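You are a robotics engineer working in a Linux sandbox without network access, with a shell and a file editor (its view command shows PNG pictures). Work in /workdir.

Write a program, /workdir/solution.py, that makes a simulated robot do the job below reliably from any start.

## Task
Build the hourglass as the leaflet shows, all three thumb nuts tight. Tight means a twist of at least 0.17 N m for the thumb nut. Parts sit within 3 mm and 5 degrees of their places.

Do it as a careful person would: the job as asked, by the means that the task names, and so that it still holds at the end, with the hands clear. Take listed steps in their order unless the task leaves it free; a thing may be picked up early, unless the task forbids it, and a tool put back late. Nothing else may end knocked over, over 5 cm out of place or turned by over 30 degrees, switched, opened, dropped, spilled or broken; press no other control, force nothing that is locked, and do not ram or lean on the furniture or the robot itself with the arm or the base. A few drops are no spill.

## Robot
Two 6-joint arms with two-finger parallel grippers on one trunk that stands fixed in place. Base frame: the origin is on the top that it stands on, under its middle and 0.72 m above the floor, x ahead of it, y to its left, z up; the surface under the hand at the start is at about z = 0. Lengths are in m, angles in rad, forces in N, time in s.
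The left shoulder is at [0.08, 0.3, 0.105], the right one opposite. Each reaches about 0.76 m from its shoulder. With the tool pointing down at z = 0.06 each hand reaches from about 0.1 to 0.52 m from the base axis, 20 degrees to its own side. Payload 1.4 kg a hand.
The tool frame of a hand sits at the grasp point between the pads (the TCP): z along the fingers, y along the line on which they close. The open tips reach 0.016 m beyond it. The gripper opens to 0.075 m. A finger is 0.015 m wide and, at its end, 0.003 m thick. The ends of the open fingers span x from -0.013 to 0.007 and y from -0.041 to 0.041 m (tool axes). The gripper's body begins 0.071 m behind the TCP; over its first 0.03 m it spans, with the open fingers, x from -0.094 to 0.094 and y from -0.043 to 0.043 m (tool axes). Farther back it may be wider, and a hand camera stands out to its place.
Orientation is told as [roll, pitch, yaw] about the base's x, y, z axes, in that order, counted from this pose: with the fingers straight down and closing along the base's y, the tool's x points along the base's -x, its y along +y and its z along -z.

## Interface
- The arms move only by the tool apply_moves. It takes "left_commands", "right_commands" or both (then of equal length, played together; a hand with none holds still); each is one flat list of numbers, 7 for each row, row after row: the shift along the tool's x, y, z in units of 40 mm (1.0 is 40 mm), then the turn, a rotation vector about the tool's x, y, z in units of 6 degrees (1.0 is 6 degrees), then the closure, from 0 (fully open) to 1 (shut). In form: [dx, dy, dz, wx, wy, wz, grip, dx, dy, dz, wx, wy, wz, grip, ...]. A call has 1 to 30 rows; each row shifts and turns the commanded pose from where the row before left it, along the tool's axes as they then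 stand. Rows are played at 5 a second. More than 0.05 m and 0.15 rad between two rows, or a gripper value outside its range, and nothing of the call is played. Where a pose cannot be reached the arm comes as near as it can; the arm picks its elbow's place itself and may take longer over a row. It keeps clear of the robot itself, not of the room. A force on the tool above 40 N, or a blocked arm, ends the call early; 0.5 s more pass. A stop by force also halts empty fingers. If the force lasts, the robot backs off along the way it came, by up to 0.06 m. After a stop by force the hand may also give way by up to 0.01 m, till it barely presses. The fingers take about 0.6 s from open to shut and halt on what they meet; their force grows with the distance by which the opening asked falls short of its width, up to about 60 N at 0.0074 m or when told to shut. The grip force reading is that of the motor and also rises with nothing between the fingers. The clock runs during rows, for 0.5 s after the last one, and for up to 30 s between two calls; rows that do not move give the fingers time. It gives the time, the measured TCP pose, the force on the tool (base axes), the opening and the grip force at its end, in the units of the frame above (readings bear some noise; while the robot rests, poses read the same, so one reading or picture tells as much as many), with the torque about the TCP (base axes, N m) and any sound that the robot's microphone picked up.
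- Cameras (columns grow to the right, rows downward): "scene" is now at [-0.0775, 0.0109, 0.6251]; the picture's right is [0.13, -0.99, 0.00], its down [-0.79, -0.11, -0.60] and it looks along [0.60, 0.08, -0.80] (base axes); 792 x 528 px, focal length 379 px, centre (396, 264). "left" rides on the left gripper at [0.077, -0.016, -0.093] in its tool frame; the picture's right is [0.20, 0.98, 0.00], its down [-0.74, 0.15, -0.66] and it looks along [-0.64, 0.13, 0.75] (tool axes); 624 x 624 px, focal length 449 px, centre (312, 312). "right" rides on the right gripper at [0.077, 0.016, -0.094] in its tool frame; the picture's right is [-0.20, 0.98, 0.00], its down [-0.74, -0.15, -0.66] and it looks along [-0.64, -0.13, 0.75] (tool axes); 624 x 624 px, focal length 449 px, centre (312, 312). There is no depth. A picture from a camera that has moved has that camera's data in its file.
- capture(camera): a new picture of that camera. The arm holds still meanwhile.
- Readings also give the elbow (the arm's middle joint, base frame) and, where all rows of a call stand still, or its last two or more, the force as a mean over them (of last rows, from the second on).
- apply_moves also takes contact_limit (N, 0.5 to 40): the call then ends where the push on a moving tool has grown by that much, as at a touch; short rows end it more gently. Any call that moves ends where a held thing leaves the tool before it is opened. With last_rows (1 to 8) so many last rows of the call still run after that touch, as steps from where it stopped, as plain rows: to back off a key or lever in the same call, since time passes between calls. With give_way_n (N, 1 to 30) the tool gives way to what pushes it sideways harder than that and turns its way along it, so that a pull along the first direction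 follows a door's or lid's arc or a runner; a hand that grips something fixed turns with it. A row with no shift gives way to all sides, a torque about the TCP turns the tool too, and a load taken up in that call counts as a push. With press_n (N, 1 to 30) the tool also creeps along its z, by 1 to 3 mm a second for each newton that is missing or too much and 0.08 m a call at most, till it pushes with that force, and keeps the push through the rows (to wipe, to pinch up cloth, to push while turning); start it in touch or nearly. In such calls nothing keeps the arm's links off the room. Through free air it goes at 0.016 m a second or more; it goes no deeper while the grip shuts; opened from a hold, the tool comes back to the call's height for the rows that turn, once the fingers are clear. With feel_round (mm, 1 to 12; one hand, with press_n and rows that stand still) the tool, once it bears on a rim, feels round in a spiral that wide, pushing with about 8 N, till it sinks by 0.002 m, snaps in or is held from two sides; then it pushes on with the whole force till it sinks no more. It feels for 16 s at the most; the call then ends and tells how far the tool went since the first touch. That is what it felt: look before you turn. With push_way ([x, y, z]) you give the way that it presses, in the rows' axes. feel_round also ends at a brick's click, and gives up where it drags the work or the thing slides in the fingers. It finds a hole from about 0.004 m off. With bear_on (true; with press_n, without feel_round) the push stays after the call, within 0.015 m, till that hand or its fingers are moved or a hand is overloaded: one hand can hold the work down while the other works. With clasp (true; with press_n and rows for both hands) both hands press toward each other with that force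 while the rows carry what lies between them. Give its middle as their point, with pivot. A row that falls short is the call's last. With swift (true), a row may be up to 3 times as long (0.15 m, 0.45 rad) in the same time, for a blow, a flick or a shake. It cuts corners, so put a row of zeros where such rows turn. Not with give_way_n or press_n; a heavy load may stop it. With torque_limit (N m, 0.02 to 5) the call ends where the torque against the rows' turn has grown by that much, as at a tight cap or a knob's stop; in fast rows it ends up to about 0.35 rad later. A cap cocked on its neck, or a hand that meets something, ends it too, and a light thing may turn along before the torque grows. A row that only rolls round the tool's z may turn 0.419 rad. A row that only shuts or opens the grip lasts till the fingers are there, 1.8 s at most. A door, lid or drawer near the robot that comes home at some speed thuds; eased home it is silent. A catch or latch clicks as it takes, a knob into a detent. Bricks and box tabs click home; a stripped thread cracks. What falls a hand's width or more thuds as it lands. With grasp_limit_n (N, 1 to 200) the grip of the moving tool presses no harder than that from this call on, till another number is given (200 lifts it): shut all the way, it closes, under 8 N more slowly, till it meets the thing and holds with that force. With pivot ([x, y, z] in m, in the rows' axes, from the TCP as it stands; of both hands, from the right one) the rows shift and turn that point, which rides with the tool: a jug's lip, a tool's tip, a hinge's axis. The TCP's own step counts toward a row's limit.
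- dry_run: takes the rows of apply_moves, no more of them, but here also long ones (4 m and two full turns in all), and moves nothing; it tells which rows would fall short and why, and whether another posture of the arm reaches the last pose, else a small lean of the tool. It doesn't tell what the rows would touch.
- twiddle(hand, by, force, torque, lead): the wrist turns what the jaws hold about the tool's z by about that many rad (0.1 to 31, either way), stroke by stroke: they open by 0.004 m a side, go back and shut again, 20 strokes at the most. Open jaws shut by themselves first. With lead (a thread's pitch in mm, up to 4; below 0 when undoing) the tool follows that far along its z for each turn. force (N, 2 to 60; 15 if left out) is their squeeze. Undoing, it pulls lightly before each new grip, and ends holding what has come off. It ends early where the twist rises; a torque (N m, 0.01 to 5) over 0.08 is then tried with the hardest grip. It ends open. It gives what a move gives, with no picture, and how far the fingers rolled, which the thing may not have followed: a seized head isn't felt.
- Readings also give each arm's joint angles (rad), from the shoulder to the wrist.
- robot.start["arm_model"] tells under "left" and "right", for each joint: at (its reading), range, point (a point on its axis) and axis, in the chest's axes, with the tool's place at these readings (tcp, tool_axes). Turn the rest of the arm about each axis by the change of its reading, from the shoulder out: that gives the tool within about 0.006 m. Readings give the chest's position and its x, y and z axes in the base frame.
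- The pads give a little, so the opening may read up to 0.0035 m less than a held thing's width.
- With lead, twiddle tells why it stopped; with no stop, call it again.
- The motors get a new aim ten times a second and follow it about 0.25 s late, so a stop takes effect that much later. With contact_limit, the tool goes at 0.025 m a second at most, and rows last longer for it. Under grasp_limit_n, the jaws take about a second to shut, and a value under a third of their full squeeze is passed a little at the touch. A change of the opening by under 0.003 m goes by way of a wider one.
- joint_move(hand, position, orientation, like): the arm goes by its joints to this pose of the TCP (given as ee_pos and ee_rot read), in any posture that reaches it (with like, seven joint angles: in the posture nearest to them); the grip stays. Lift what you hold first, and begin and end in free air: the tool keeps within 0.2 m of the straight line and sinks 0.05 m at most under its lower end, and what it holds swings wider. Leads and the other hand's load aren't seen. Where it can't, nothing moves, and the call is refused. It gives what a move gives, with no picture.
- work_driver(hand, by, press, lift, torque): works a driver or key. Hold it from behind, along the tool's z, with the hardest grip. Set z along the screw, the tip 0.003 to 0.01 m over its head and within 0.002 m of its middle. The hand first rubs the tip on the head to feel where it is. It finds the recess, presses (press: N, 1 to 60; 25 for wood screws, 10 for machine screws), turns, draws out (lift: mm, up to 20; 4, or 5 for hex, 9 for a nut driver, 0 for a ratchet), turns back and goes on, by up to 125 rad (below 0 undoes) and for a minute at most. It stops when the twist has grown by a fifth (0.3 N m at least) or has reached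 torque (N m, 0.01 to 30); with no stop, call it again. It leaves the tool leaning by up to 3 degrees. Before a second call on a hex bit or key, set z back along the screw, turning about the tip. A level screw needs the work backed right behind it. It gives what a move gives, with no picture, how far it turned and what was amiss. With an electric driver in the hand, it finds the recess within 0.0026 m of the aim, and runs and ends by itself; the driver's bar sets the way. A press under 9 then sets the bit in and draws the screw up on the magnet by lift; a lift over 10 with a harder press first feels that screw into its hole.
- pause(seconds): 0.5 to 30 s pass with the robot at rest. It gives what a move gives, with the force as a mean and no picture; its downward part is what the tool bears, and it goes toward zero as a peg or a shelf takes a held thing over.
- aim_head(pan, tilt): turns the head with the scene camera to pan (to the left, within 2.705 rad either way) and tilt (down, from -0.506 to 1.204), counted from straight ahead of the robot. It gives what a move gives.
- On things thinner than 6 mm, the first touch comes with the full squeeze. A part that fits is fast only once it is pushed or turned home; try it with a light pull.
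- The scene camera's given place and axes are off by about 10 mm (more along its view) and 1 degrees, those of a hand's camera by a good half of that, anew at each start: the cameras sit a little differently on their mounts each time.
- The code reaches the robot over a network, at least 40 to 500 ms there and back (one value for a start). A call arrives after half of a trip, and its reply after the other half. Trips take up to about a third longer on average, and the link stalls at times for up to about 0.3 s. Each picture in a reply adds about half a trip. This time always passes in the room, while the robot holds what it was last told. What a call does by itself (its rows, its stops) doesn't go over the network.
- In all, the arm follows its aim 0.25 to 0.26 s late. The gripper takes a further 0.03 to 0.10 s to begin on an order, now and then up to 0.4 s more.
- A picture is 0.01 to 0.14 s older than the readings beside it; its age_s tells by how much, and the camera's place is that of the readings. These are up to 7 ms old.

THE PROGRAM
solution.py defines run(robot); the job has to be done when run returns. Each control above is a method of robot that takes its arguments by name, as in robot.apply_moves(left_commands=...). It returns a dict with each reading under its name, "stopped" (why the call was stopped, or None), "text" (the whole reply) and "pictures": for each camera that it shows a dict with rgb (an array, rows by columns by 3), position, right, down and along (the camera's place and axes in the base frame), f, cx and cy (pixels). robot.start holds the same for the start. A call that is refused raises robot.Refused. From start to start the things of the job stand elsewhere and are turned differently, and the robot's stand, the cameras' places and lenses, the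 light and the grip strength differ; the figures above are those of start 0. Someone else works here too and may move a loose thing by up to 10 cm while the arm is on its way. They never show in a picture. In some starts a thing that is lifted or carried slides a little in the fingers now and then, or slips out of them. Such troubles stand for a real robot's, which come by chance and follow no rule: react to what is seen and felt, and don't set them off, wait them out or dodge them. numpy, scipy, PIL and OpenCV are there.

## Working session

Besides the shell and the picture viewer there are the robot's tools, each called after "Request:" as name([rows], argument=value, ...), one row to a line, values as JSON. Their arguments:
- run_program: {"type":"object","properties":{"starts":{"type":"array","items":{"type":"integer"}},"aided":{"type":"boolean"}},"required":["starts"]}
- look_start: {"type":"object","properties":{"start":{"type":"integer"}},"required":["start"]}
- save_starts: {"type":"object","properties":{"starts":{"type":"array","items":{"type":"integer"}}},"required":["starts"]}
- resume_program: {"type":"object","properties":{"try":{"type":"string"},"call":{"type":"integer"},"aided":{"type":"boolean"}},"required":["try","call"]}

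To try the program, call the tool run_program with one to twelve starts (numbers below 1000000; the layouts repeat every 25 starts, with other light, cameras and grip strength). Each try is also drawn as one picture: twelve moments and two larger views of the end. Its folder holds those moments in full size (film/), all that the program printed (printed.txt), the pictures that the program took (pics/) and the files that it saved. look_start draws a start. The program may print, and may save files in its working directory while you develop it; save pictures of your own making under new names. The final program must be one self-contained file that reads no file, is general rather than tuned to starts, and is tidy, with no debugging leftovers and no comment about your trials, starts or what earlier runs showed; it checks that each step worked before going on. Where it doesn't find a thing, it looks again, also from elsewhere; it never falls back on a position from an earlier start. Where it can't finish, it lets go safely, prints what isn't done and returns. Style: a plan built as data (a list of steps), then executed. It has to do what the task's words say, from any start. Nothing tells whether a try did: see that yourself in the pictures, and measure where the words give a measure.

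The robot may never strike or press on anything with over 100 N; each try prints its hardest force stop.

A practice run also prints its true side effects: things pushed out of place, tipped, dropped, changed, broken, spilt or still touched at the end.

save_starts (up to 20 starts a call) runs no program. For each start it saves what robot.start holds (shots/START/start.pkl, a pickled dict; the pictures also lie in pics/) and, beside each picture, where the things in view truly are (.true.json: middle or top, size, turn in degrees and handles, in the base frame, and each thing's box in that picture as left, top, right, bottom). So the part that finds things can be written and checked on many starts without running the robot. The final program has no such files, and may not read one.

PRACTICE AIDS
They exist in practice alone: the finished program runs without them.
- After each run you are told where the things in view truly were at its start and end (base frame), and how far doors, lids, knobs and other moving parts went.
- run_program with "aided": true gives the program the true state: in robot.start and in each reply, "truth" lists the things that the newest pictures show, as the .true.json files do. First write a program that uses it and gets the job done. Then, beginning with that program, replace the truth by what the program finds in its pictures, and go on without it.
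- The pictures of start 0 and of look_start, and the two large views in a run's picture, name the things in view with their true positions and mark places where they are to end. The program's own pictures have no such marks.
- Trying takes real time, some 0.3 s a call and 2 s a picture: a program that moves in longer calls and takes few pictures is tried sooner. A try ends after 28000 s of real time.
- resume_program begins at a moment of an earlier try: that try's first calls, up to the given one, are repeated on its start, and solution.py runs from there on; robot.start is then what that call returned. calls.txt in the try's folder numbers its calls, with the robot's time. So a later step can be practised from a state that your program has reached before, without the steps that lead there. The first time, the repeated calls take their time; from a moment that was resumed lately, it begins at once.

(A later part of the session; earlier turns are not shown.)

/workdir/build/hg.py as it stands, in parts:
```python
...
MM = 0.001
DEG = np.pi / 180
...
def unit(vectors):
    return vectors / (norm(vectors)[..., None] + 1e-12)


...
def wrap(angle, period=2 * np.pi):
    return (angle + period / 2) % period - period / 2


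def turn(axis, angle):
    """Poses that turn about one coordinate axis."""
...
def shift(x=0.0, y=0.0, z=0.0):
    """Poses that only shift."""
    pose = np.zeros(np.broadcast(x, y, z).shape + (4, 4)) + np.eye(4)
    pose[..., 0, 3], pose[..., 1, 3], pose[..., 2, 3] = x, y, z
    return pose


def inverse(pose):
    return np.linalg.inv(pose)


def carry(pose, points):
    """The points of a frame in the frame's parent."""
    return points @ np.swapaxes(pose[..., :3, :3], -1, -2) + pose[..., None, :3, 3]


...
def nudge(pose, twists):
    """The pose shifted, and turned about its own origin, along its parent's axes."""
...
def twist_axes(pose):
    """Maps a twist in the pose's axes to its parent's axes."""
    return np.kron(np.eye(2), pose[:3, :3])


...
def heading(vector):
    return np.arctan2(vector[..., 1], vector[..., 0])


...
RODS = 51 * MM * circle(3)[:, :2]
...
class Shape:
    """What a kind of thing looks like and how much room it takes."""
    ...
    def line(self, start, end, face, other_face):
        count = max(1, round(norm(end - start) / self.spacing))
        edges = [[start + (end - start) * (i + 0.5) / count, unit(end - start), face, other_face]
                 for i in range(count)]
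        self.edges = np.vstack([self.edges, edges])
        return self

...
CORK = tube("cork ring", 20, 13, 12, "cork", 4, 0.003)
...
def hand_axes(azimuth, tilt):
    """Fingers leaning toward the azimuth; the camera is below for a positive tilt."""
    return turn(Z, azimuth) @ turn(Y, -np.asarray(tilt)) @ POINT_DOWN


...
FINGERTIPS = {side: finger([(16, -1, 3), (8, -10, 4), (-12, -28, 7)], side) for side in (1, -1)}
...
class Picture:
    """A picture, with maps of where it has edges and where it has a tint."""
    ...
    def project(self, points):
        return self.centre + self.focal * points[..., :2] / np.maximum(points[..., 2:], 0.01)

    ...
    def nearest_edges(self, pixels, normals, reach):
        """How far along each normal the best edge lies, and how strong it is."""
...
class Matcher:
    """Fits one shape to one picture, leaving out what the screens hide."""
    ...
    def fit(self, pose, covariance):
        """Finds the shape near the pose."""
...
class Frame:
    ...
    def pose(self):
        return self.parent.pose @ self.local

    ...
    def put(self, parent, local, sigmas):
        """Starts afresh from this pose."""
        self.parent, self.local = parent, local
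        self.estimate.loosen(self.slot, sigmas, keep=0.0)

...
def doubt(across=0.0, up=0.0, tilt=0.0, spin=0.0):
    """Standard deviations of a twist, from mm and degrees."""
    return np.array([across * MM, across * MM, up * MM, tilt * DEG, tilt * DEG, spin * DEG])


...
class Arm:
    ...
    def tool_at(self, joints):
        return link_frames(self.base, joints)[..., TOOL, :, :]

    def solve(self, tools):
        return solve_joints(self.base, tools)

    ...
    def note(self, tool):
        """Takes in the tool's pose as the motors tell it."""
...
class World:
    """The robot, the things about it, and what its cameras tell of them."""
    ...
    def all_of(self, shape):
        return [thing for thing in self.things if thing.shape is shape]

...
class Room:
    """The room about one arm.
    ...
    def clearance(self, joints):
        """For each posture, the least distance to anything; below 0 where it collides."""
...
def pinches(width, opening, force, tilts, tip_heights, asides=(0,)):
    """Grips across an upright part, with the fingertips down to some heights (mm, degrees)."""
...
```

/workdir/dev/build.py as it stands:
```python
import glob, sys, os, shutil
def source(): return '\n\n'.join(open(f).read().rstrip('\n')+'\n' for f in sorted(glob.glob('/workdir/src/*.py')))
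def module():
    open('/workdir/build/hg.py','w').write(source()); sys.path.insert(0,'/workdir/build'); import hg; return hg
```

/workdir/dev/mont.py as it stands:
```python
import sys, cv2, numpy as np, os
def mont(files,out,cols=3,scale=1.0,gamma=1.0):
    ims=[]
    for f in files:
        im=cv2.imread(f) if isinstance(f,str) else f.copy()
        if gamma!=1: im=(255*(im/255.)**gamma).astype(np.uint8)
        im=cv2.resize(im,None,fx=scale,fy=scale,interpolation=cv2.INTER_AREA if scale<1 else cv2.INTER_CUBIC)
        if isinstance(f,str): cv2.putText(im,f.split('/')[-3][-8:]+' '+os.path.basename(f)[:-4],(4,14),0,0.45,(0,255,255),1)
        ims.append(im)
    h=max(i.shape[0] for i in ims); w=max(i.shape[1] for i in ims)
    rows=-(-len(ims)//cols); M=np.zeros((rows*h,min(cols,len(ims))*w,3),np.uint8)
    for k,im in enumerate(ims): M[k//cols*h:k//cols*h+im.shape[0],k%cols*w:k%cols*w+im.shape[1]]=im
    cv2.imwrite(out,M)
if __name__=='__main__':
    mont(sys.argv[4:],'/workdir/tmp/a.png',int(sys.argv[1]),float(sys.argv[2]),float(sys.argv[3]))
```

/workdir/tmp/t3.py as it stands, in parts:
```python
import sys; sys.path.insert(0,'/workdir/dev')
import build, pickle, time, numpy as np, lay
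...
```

View /workdir/tmp/a.png

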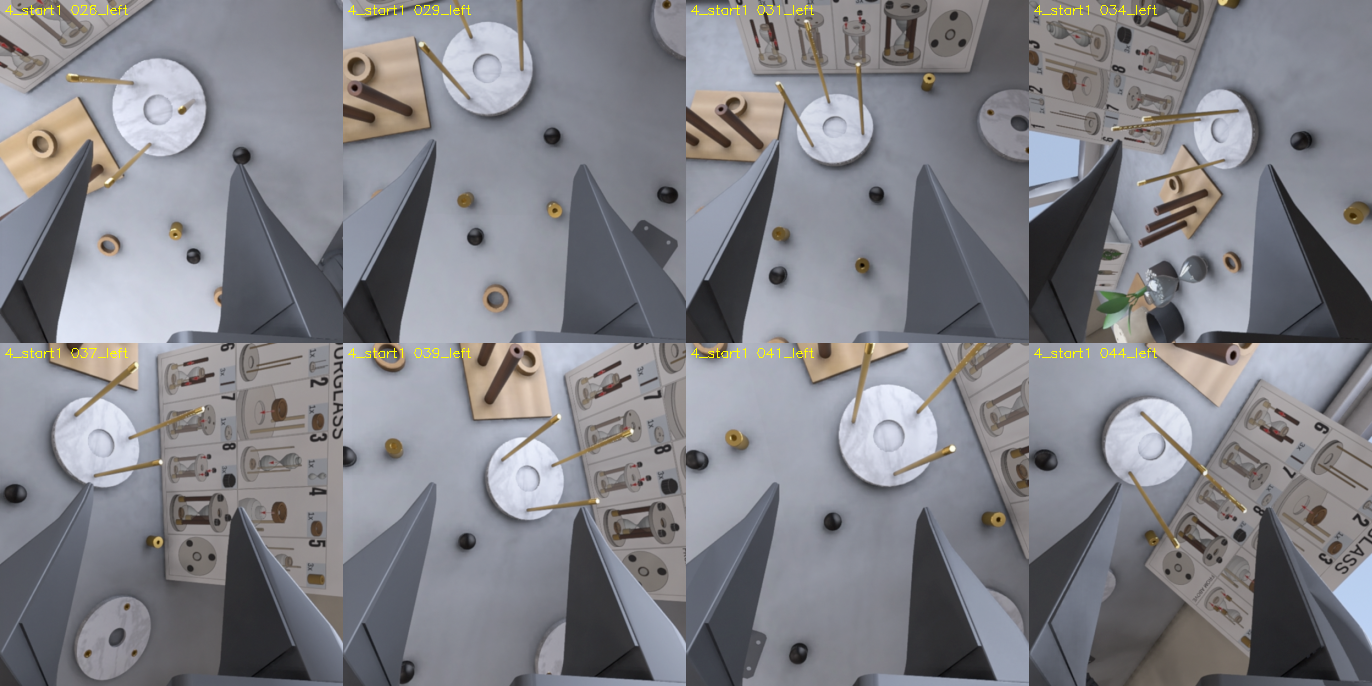

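```bash
cd /workdir; cat > tmp/t4.py <<'EOF'
import sys; sys.path.insert(0,'/workdir/dev')
import build, pickle, time, numpy as np, lay
hg=build.module(); np.set_printoptions(precision=1,suppress=True,linewidth=200)
from hg import *
class R: pass
r=R(); r.start=pickle.load(open(f'shots/1/start.pkl','rb')); w=World(r); arm=w.arms['left']
a=w.arms['right']; a.note(a.tool_at(np.array([a.sign*1.3,-.2,1.6,1.2,0,0])))
cork=w.all_of(CORK)[0]
def fork(t,gap=.018):
    T=hand_axes(0,t*DEG); K=carry(T,FINGERTIPS[1].corners); T[2,3]=.0025-K[:,2].min(); T[0,3]=.0179-K[K[:,2]<K[:,2].min()+.007,0].min(); return T
sp=np.arange(0,360,4)*DEG
for rad in (.24,.35,.46):
  print('r',rad)
  for yaw in range(0,61,10):
    w.foot.put(w.base,shift(.06+rad,.3,0)@turn(Z,yaw*DEG),doubt(1,1)); w.foot.seen_near=True; out=[]
    for gi,rod in enumerate(RODS):
        d=np.r_[-unit(rod),0]; bp=(-1,); bs=(-1,)
        room=Room(w,arm,.018,(cork,np.eye(4)),[w.foot]); room.parts=room.parts[:-1]
        for t in (-10,-16,-22,-28,-36):
            ss=heading(d)+np.arange(-36,37,4)*DEG
            T=w.foot.pose@shift(*(np.outer([.05,.025,0],d)+[0,0,.018]).T)@(turn(Z,ss)@fork(t))[:,None]
            j,s=arm.solve(T); c=np.where(s>.035,room.clearance(j),-1).min(1); bp=max(bp,(round(c.max()*1000),t,c.argmax()*4-36))
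        room=Room(w,arm,.05,(cork,np.eye(4)),[w.foot]); room.parts=room.parts[:-1]
        for t in (-36,-28,-15,0,12):
          for back in (.035,.045):
            g=pinches(40,50,8,(t,),(3,))[0]
            T=w.foot.pose@shift(*(np.outer([back+.06,back,back],d)+[[0,0,.035],[0,0,.035],[0,0,.018]]).T)@(turn(Z,sp)@g.tool)[:,None]
            j,s=arm.solve(T); c=np.where(s>.035,room.clearance(j),-1).min(1); bs=max(bs,(round(c.max()*1000),t,back))
        out.append('%4.0f push%s stage%s'%(np.degrees(wrap(heading(d)+yaw*DEG-np.pi)),tuple(map(int,bp)),bs) if bp[0]>0 else '')
    print(' ',yaw,' '.join(out))
EOF
OMP_NUM_THREADS=1 python3 tmp/t4.py
```

```text
r 0.24
  0   120 push(4, -22, -12) stage(9, -15, 0.045) -120 push(4, -22, -12) stage(11, -36, 0.045)
  10   10 push(1, -36, 24) stage(2, -36, 0.045)  130 push(4, -22, -12) stage(9, -15, 0.045) -110 push(4, -22, -12) stage(11, -36, 0.045)
  20   20 push(4, -36, 20) stage(9, -36, 0.045)  140 push(4, -22, -12) stage(9, -15, 0.045) -100 push(4, -22, -12) stage(11, -36, 0.045)
  30   30 push(4, -36, 20) stage(11, -36, 0.045)  150 push(4, -22, -12) stage(9, -15, 0.045)  -90 push(4, -22, -12) stage(11, -36, 0.045)
  40   40 push(4, -36, 20) stage(11, -36, 0.045)  160 push(4, -22, -12) stage(9, -15, 0.045)  -80 push(4, -22, -12) stage(11, -36, 0.045)
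  50   50 push(4, -22, -12) stage(11, -36, 0.045)  170 push(4, -22, -12) stage(9, -15, 0.045)  -70 push(4, -22, -12) stage(11, -36, 0.045)
  60   60 push(4, -22, -12) stage(11, -36, 0.045) -180 push(4, -22, -12) stage(9, -15, 0.045)  -60 push(4, -22, -12) stage(11, -36, 0.045)
r 0.35
  0   120 push(4, -22, -12) stage(8, -15, 0.045) -120 push(4, -36, 24) stage(6, -36, 0.045)
  10   -110 push(4, -36, 20) stage(11, -36, 0.045)
  20   20 push(4, -36, 24) stage(11, -36, 0.045)  -100 push(4, -22, -12) stage(11, -36, 0.045)
  30   30 push(4, -36, 20) stage(11, -36, 0.045)   -90 push(4, -22, -12) stage(11, -36, 0.045)
  40   40 push(4, -36, 20) stage(11, -36, 0.045)   -80 push(4, -22, -12) stage(11, -36, 0.045)
  50   50 push(4, -36, 20) stage(11, -36, 0.045)   -70 push(4, -22, -12) stage(11, -36, 0.045)
  60   60 push(4, -22, -12) stage(11, -36, 0.045)   -60 push(4, -22, -12) stage(9, -15, 0.045)
r 0.46
  0   
  10   
  20   -100 push(4, -36, 20) stage(9, -36, 0.045)
  30   30 push(4, -36, 20) stage(11, -36, 0.045)   -90 push(4, -36, 20) stage(11, -36, 0.045)
  40   40 push(4, -36, 20) stage(11, -36, 0.045)   -80 push(4, -36, 20) stage(11, -36, 0.045)
  50   50 push(4, -36, 20) stage(11, -36, 0.045)   -70 push(4, -22, -12) stage(9, -15, 0.045)
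  60   60 push(4, -36, 20) stage(11, -36, 0.045)   -60 push(4, -22, -12) stage(9, -15, 0.045)
```

```bash
cd /workdir; cat tmp/fing.py | head -50; cat > tmp/t5.py <<'EOF'
import sys; sys.path.insert(0,'/workdir/dev')
import build, pickle, numpy as np, cv2
from mont import mont
hg=build.module(); from hg import *
class R: pass
ims=[]
for k in sys.argv[1:]:
    r=R(); r.start=pickle.load(open(f'shots/{k}/start.pkl','rb')); w=World(r)
    for side in ('left','right'):
        arm=w.arms[side]; P=Picture(r.start['pictures'][side]); rgb=r.start['pictures'][side]['rgb']
        for s in (1,-1):
            q=P.project(carry(inverse(arm.mount),np.array([[.005,s*.0395,.016]])))[0].astype(int)
            ims.append(cv2.resize(rgb[q[1]-40:q[1]+70,q[0]-55:q[0]+55,::-1],None,fx=3,fy=3,interpolation=cv2.INTER_CUBIC))
mont(ims,'tmp/a.png',4,1,0.6)
EOF
python3 tmp/t5.py 1 5 9
```

```text
from cal import *
L=pickle.load(open('runs/004_start7/log.pkl','rb'))
print([(l['tag'],l['left_finger_gap']) for l in L if l['tag'] in('open','shut')])
def nominal(l,side):
    v=View(l['pictures'][side]); p,R=read_pose(l,side); v.pos=R.T@(v.pos-p); v.axes=v.axes@R; return v
v=nominal(L[0],'left'); g7=[l['left_finger_gap'] for l in L if l['tag']=='shut']
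obs=[(0,-1,.075,200.3,226),(0,1,.075,475,272.6),(0,-1,g7[0],297.5,243.8),(1,-1,g7[0],269,307.3),(2,-1,g7[0],122.5,472.5),(0,1,g7[0],387.5,258.8),(1,1,g7[0],430,335),(2,1,g7[0],538.8,471.3),
(1,-1,g7[1],322.5,315),(1,1,g7[1],371,322.5),(2,-1,g7[1],211,480),(2,1,g7[1],475,471)]
def res(z):
    V=z[6:].reshape(3,3); ax=v.axes@Rot.from_rotvec(z[3:6]).as_matrix().T
    r=[v.project(np.array([V[i,0],s*(g/2+V[i,1]),V[i,2]]),v.pos+z[:3],ax)-[a,b] for i,s,g,a,b in obs]
    return np.r_[np.ravel(r),(z[:3]-[-.0076,-.0067,.0067])/0.002,z[3:6]/0.008]
z=least_squares(res,np.r_[np.zeros(6),.005,.002,.016,.007,.006,-.01,.007,.025,-.055],x_scale=0.001).x
print(z[:3]*1000,np.degrees(z[3:6]),'\n',z[6:].reshape(3,3)*1000,res(z))
ax=v.axes@Rot.from_rotvec(z[3:6]).as_matrix().T
for s,g,a,b in [(1,.075,471,273.5),(1,.075,456.4,297.6),(1,.075,450,362),(1,.075,439,559),(1,.075,477,274),(1,.075,498.5,316),(-1,.075,205,228),(-1,.075,203,262),(-1,.075,196,322)]:
    d=ax.T@np.r_[(np.array([a,b])-v.c)/v.f,1]; o=v.pos+z[:3]; print(s,a,b,(o+d*(s*g/2-o[1])/d[1])*1000)
```

View /workdir/tmp/a.png

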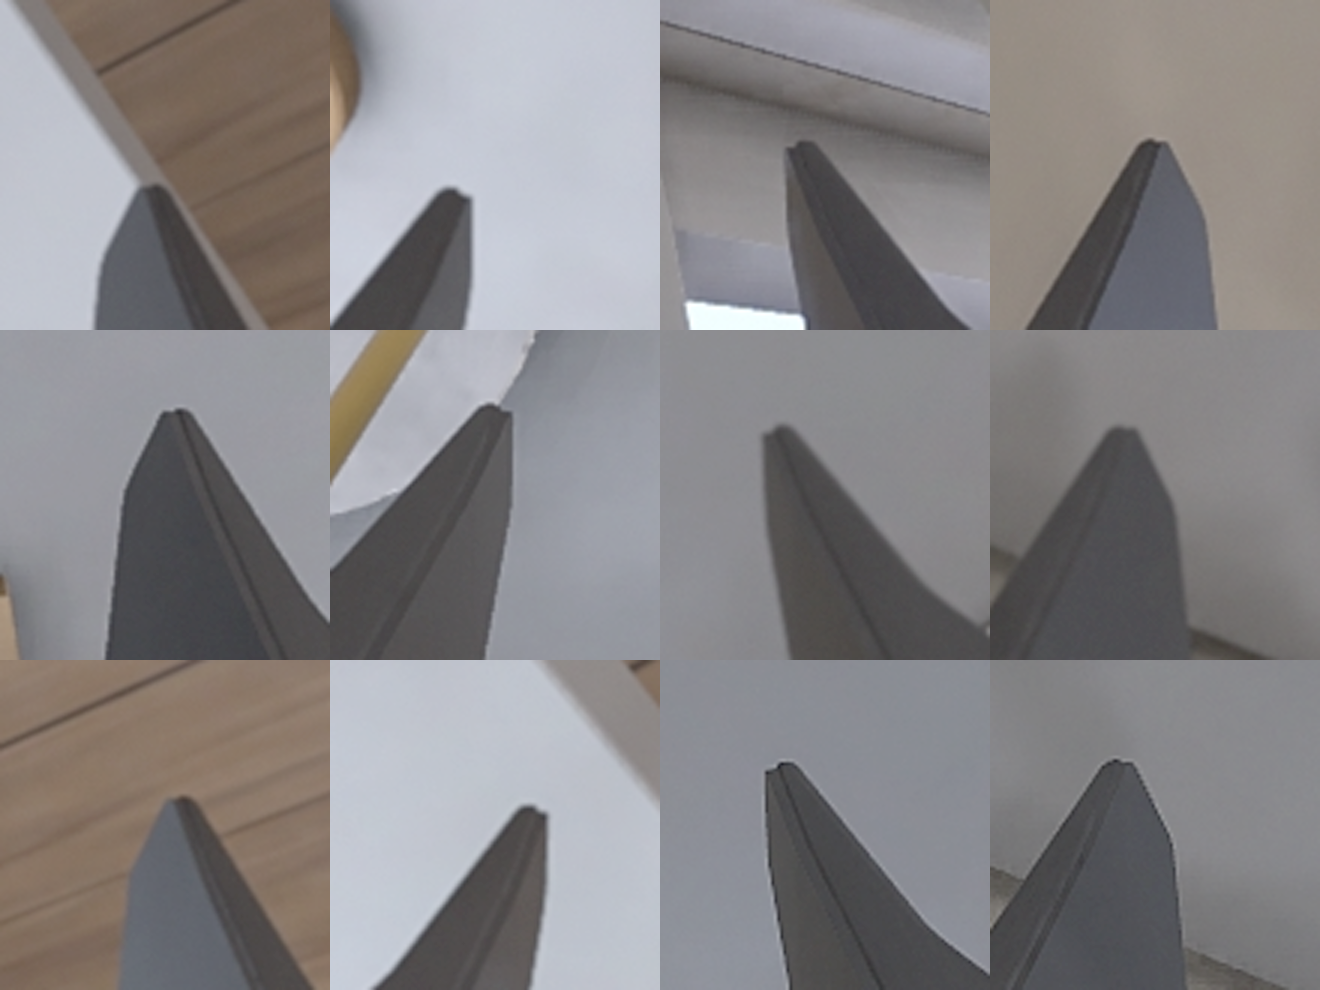

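```bash
cd /workdir; cat > tmp/t5.py <<'EOF'
import sys; sys.path.insert(0,'/workdir/dev')
import build, pickle, numpy as np, cv2, glob
from mont import mont
from scipy.optimize import least_squares
from scipy.sparse import lil_matrix
hg=build.module(); from hg import *
np.set_printoptions(precision=2,suppress=True,linewidth=200)
class R: pass
# segments (x,y,z mm) ; pad edges have y=0
SEG=np.array([[[4,0,15],[-3,0,11]],[[-6,0,8],[-19,0,-3]],[[5,3,14],[6,5.5,-4]]],float)
def shape(SEG,gap):
    sh=Shape('f',.016,.04,'black',1.2*MM)
    for s in (1,-1):
        for i,(a,b) in enumerate(SEG):
            a,b=[(p*MM+[0,gap/2,0])*[1,s,1] for p in (a,b)]
            n=unit(np.array([1.,0,-1]))
            sh.line(a,b,n,n)
    return sh
pics=[]
for f in sorted(glob.glob('shots/*/start.pkl')):
    r=R(); r.start=pickle.load(open(f,'rb')); w=World(r)
    for side in ('left','right'): pics.append((f,side,Picture(r.start['pictures'][side]),w.arms[side].mount,r.start[side+'_finger_gap']))
def segs(SEG,gap): return [(i,(a*MM+[0,gap/2,0])*[1,s,1],(b*MM+[0,gap/2,0])*[1,s,1]) for s in (1,-1) for i,(a,b) in enumerate(SEG)]
sig=doubt(5.5,5.5,.45,.45); tw=np.zeros((len(pics),6))
for k,(f,side,P,M,gap) in enumerate(pics):
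    A=twist_axes(inverse(M)); cov=A@np.diag(doubt(5.5,5.5,.01,.01)**2)@A.T
    s=Matcher(P,shape(SEG,.075)).fit(inverse(M),cov); tw[k,:3]=inverse(s.pose)[:3,3]-M[:3,3]; P.maps.clear()
for it,reach in enumerate((6,3,2,2)):
    obs=[]
    for k,(f,side,P,M,gap) in enumerate(pics):
        C=inverse(nudge(M,tw[k])); o=[]
        for i,a,b in segs(SEG,.075):
            q=P.project(carry(C,np.linspace(a,b,12))); n=unit((q[-1]-q[0])[::-1]*[1,-1]); off,st=P.nearest_edges(q,np.tile(n,(12,1)),reach); o.append(q+off[:,None]*n)
        obs.append(o)
    S0=SEG.copy()
    def unpack(z):
        S=S0.copy(); S[:2,:,0]+=z[:4].reshape(2,2); S[2,:,:2]+=z[4:8].reshape(2,2); return S,z[8:].reshape(-1,6)*sig
    def res(z):
        S,t=unpack(z); out=[]
        for k,(f,side,P,M,gap) in enumerate(pics):
            C=inverse(nudge(M,t[k]))
            for (i,a,b),o in zip(segs(S,.075),obs[k]):
                q=P.project(carry(C,np.array([a,b]))); out.append((o-q[0])@unit((q[1]-q[0])[::-1]*[1,-1])/.5)
            out.append(t[k]/sig)
        return np.concatenate(out)
    sp=lil_matrix((78*len(pics),8+6*len(pics))); sp[:,:8]=1
    for k in range(len(pics)): sp[78*k:78*k+78,8+6*k:14+6*k]=1
    o=least_squares(res,np.r_[np.zeros(8),(tw/sig).ravel()],jac_sparsity=sp,loss='soft_l1',max_nfev=25)
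    SEG,tw=unpack(o.x); r=o.fun.reshape(len(pics),78)[:,:72].reshape(-1,6,12)*.5
    print(SEG.reshape(3,6),'med',np.median(abs(r)),'mean',tw.mean(0)*1000,'sd',tw.std(0)*1000)
print(np.median(r[0::2],0)); print(np.median(abs(r).reshape(len(pics),-1),1))
print('L',tw[0::2].mean(0)*1000,'R',tw[1::2].mean(0)*1000)
for k,p in enumerate(pics):
    if p[0].split('/')[1] in('1','7','8') and p[1]=='left': print(p[0],tw[k]*1000)
EOF
OMP_NUM_THREADS=1 python3 tmp/t5.py
```

```text
[[ 47.92   0.    15.   -43.37   0.    11.  ]
 [ -9.37   0.     8.   -19.07   0.    -3.  ]
 [  6.22   2.26  14.     6.31   5.59  -4.  ]] med 0.11881121002570363 mean [-0.    0.62 -1.2   1.65 -2.63  1.75] sd [5.25 2.85 5.9  6.5  4.61 5.26]
[[ 51.52   0.    15.   -47.38   0.    11.  ]
 [ -9.46   0.     8.   -18.56   0.    -3.  ]
 [  6.63   2.15  14.     6.46   5.7   -4.  ]] med 0.47186906288275665 mean [  0.04   0.16  -1.16 -10.31  -0.91   8.13] sd [5.33 3.25 5.98 9.35 7.39 6.88]
[[ 56.53   0.    15.   -52.97   0.    11.  ]
 [ -9.57   0.     8.   -18.39   0.    -3.  ]
 [  6.62   2.1   14.     6.72   5.46  -4.  ]] med 0.6042136285048187 mean [  0.07   0.15  -1.35 -15.8   -1.32  12.88] sd [ 5.4   3.21  6.01 11.22  9.24  7.  ]
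[[ 61.21   0.    15.   -58.26   0.    11.  ]
 [-10.08   0.     8.   -18.21   0.    -3.  ]
 [  6.62   1.9   14.     6.94   5.21  -4.  ]] med 0.694055109693323 mean [  0.1   -0.16  -1.57 -23.3   -2.29  16.59] sd [ 5.52  3.16  5.97 14.42 10.52  7.76]
[[ 0.04 -0.15 -0.4  -0.52 -0.45 -0.67  1.81 -0.98 -1.39 -1.1  -0.9  -1.23]
 [ 2.21  2.03  2.31  1.97  1.71  1.55  1.27  1.02  0.7   0.44  0.36  0.35]
 [-1.78 -1.54  0.14  0.37  0.19 -0.07 -0.22 -0.45 -0.6  -0.7  -0.95 -1.07]
 [ 0.28 -0.08 -0.36 -0.73 -1.05 -0.4   1.87 -1.73 -2.14 -2.21 -2.14 -1.98]
 [ 0.89  1.    1.    0.91  0.88  0.86  0.81  0.71  0.63  0.52  0.41  0.17]
 [ 1.1  -0.15 -0.14 -0.26 -0.26 -0.29 -0.31 -0.32 -0.28 -0.32 -0.28 -0.36]]
[0.6  0.5  0.79 0.8  0.74 0.55 0.58 0.46 0.81 0.8  0.84 0.58 0.96 0.61 0.88 0.65 0.85 0.52 0.7  0.77 0.71 0.47 0.9  0.67 1.03 0.85 1.01 0.42 1.18 0.97 0.71 0.65 0.85 0.43 0.59 0.86 0.85 0.76 0.7
 0.73 0.68 0.46 0.99 0.97 0.85 0.72 0.5  0.68 0.83 0.73 0.55 0.84 0.53 0.63 0.58 0.61 0.63 0.68 0.56 0.71 0.49 0.67 0.57 0.37 0.94 0.66 0.46 0.91 0.6  0.8 ]
L [  0.94  -0.19  -0.93 -18.7    3.48  15.61] R [ -0.73  -0.13  -2.2  -27.9   -8.07  17.56]
shots/1/start.pkl [  3.49   1.04   6.11 -31.99  -3.64  14.48]
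shots/7/start.pkl [ -4.53  -7.23   3.43 -28.03 -10.22  16.75]
shots/8/start.pkl [ 2.22 -4.09  2.72 -8.92  8.36 15.82]
```

```bash
cd /workdir; sed -i 's/SEG=np.array(\[\[\[4,0,15\],\[-3,0,11\]\],\[\[-6,0,8\],\[-19,0,-3\]\],\[\[5,3,14\],\[6,5.5,-4\]\]\],float)/SEG=np.array([[[4.5,0,14.5],[-5.5,0,13]],[[-10,0,8],[-19,0,-3]],[[6.2,2.3,14],[6.3,5.6,-4]]],float)/; s/S\[:2,:,0\]+=z\[:4\].reshape(2,2);/S[0,:,2]+=z[:2]; S[1,:,0]+=z[2:4];/; s/enumerate((6,3,2,2))/enumerate((5,3,2,2))/' tmp/t5.py; OMP_NUM_THREADS=1 python3 tmp/t5.py
```

```text
[[  4.5    0.    14.12  -5.5    0.    13.91]
 [-10.25   0.     8.   -19.74   0.    -3.  ]
 [  6.61   2.41  14.     6.55   5.81  -4.  ]] med 0.11155916700469343 mean [ 0.07  0.45 -0.43  0.86  0.04  0.6 ] sd [5.15 2.9  5.65 6.18 7.39 6.74]
[[  4.5    0.    14.55  -5.5    0.    14.18]
 [-10.67   0.     8.   -19.9    0.    -3.  ]
 [  6.59   2.49  14.     6.58   5.81  -4.  ]] med 0.11940373617816696 mean [ 0.01  0.53 -0.12  1.19  0.28  1.07] sd [ 5.24  2.86  5.72  8.4  12.16  7.44]
[[  4.5    0.    14.58  -5.5    0.    14.22]
 [-10.75   0.     8.   -19.92   0.    -3.  ]
 [  6.57   2.5   14.     6.56   5.81  -4.  ]] med 0.11988185789494732 mean [-0.    0.55 -0.09  1.25  0.28  1.23] sd [ 5.23  2.89  5.73  9.69 13.56  8.12]
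[[  4.5    0.    14.6   -5.5    0.    14.26]
 [-10.79   0.     8.   -19.96   0.    -3.  ]
 [  6.57   2.5   14.     6.55   5.82  -4.  ]] med 0.1196156715684684 mean [-0.01  0.59 -0.07  1.33  0.34  1.42] sd [ 5.23  2.95  5.74 11.05 13.76  8.9 ]
[[ 0.12  0.08  0.06 -0.04 -0.07 -0.1  -0.16 -0.24 -0.25 -0.19  0.12  0.64]
 [ 0.26  0.14  0.15  0.03  0.01 -0.02 -0.15 -0.08 -0.15 -0.04  0.13  0.18]
 [-0.49  0.11  0.08  0.05  0.06  0.05  0.01  0.   -0.04 -0.04 -0.08 -0.08]
 [-0.16 -0.05 -0.03  0.01  0.04  0.06  0.06  0.11  0.12  0.09 -0.07 -0.27]
 [-0.06  0.03  0.05  0.06  0.1   0.14  0.17  0.15  0.08  0.   -0.18 -0.36]
 [ 0.94 -0.18 -0.21 -0.18 -0.17 -0.06 -0.1  -0.   -0.03  0.02  0.06  0.13]]
[0.11 0.12 0.13 0.11 0.15 0.14 0.11 0.55 0.13 0.1  0.13 0.11 0.38 0.1  0.21 0.09 0.11 0.09 0.11 0.1  0.1  0.12 0.12 0.11 0.11 0.12 0.6  0.12 0.27 0.09 0.12 0.13 0.13 0.1  0.14 0.11 0.1  0.16 0.11
 0.12 0.21 0.1  0.11 0.13 0.09 0.13 0.1  0.13 0.1  0.11 0.12 0.1  0.1  0.08 0.09 0.08 0.12 0.1  0.12 0.11 0.11 0.13 0.12 0.13 0.14 0.12 0.12 0.13 0.11 0.1 ]
L [0.63 0.59 0.19 4.52 4.09 2.36] R [-0.65  0.58 -0.32 -1.86 -3.42  0.48]
shots/1/start.pkl [ 2.98  1.8   7.43 -5.37 -0.07 -0.44]
shots/7/start.pkl [-5.07 -5.49  4.51  3.26 -7.77  6.36]
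shots/8/start.pkl [ 2.17 -4.65  5.62 -0.84  3.56  3.49]
```

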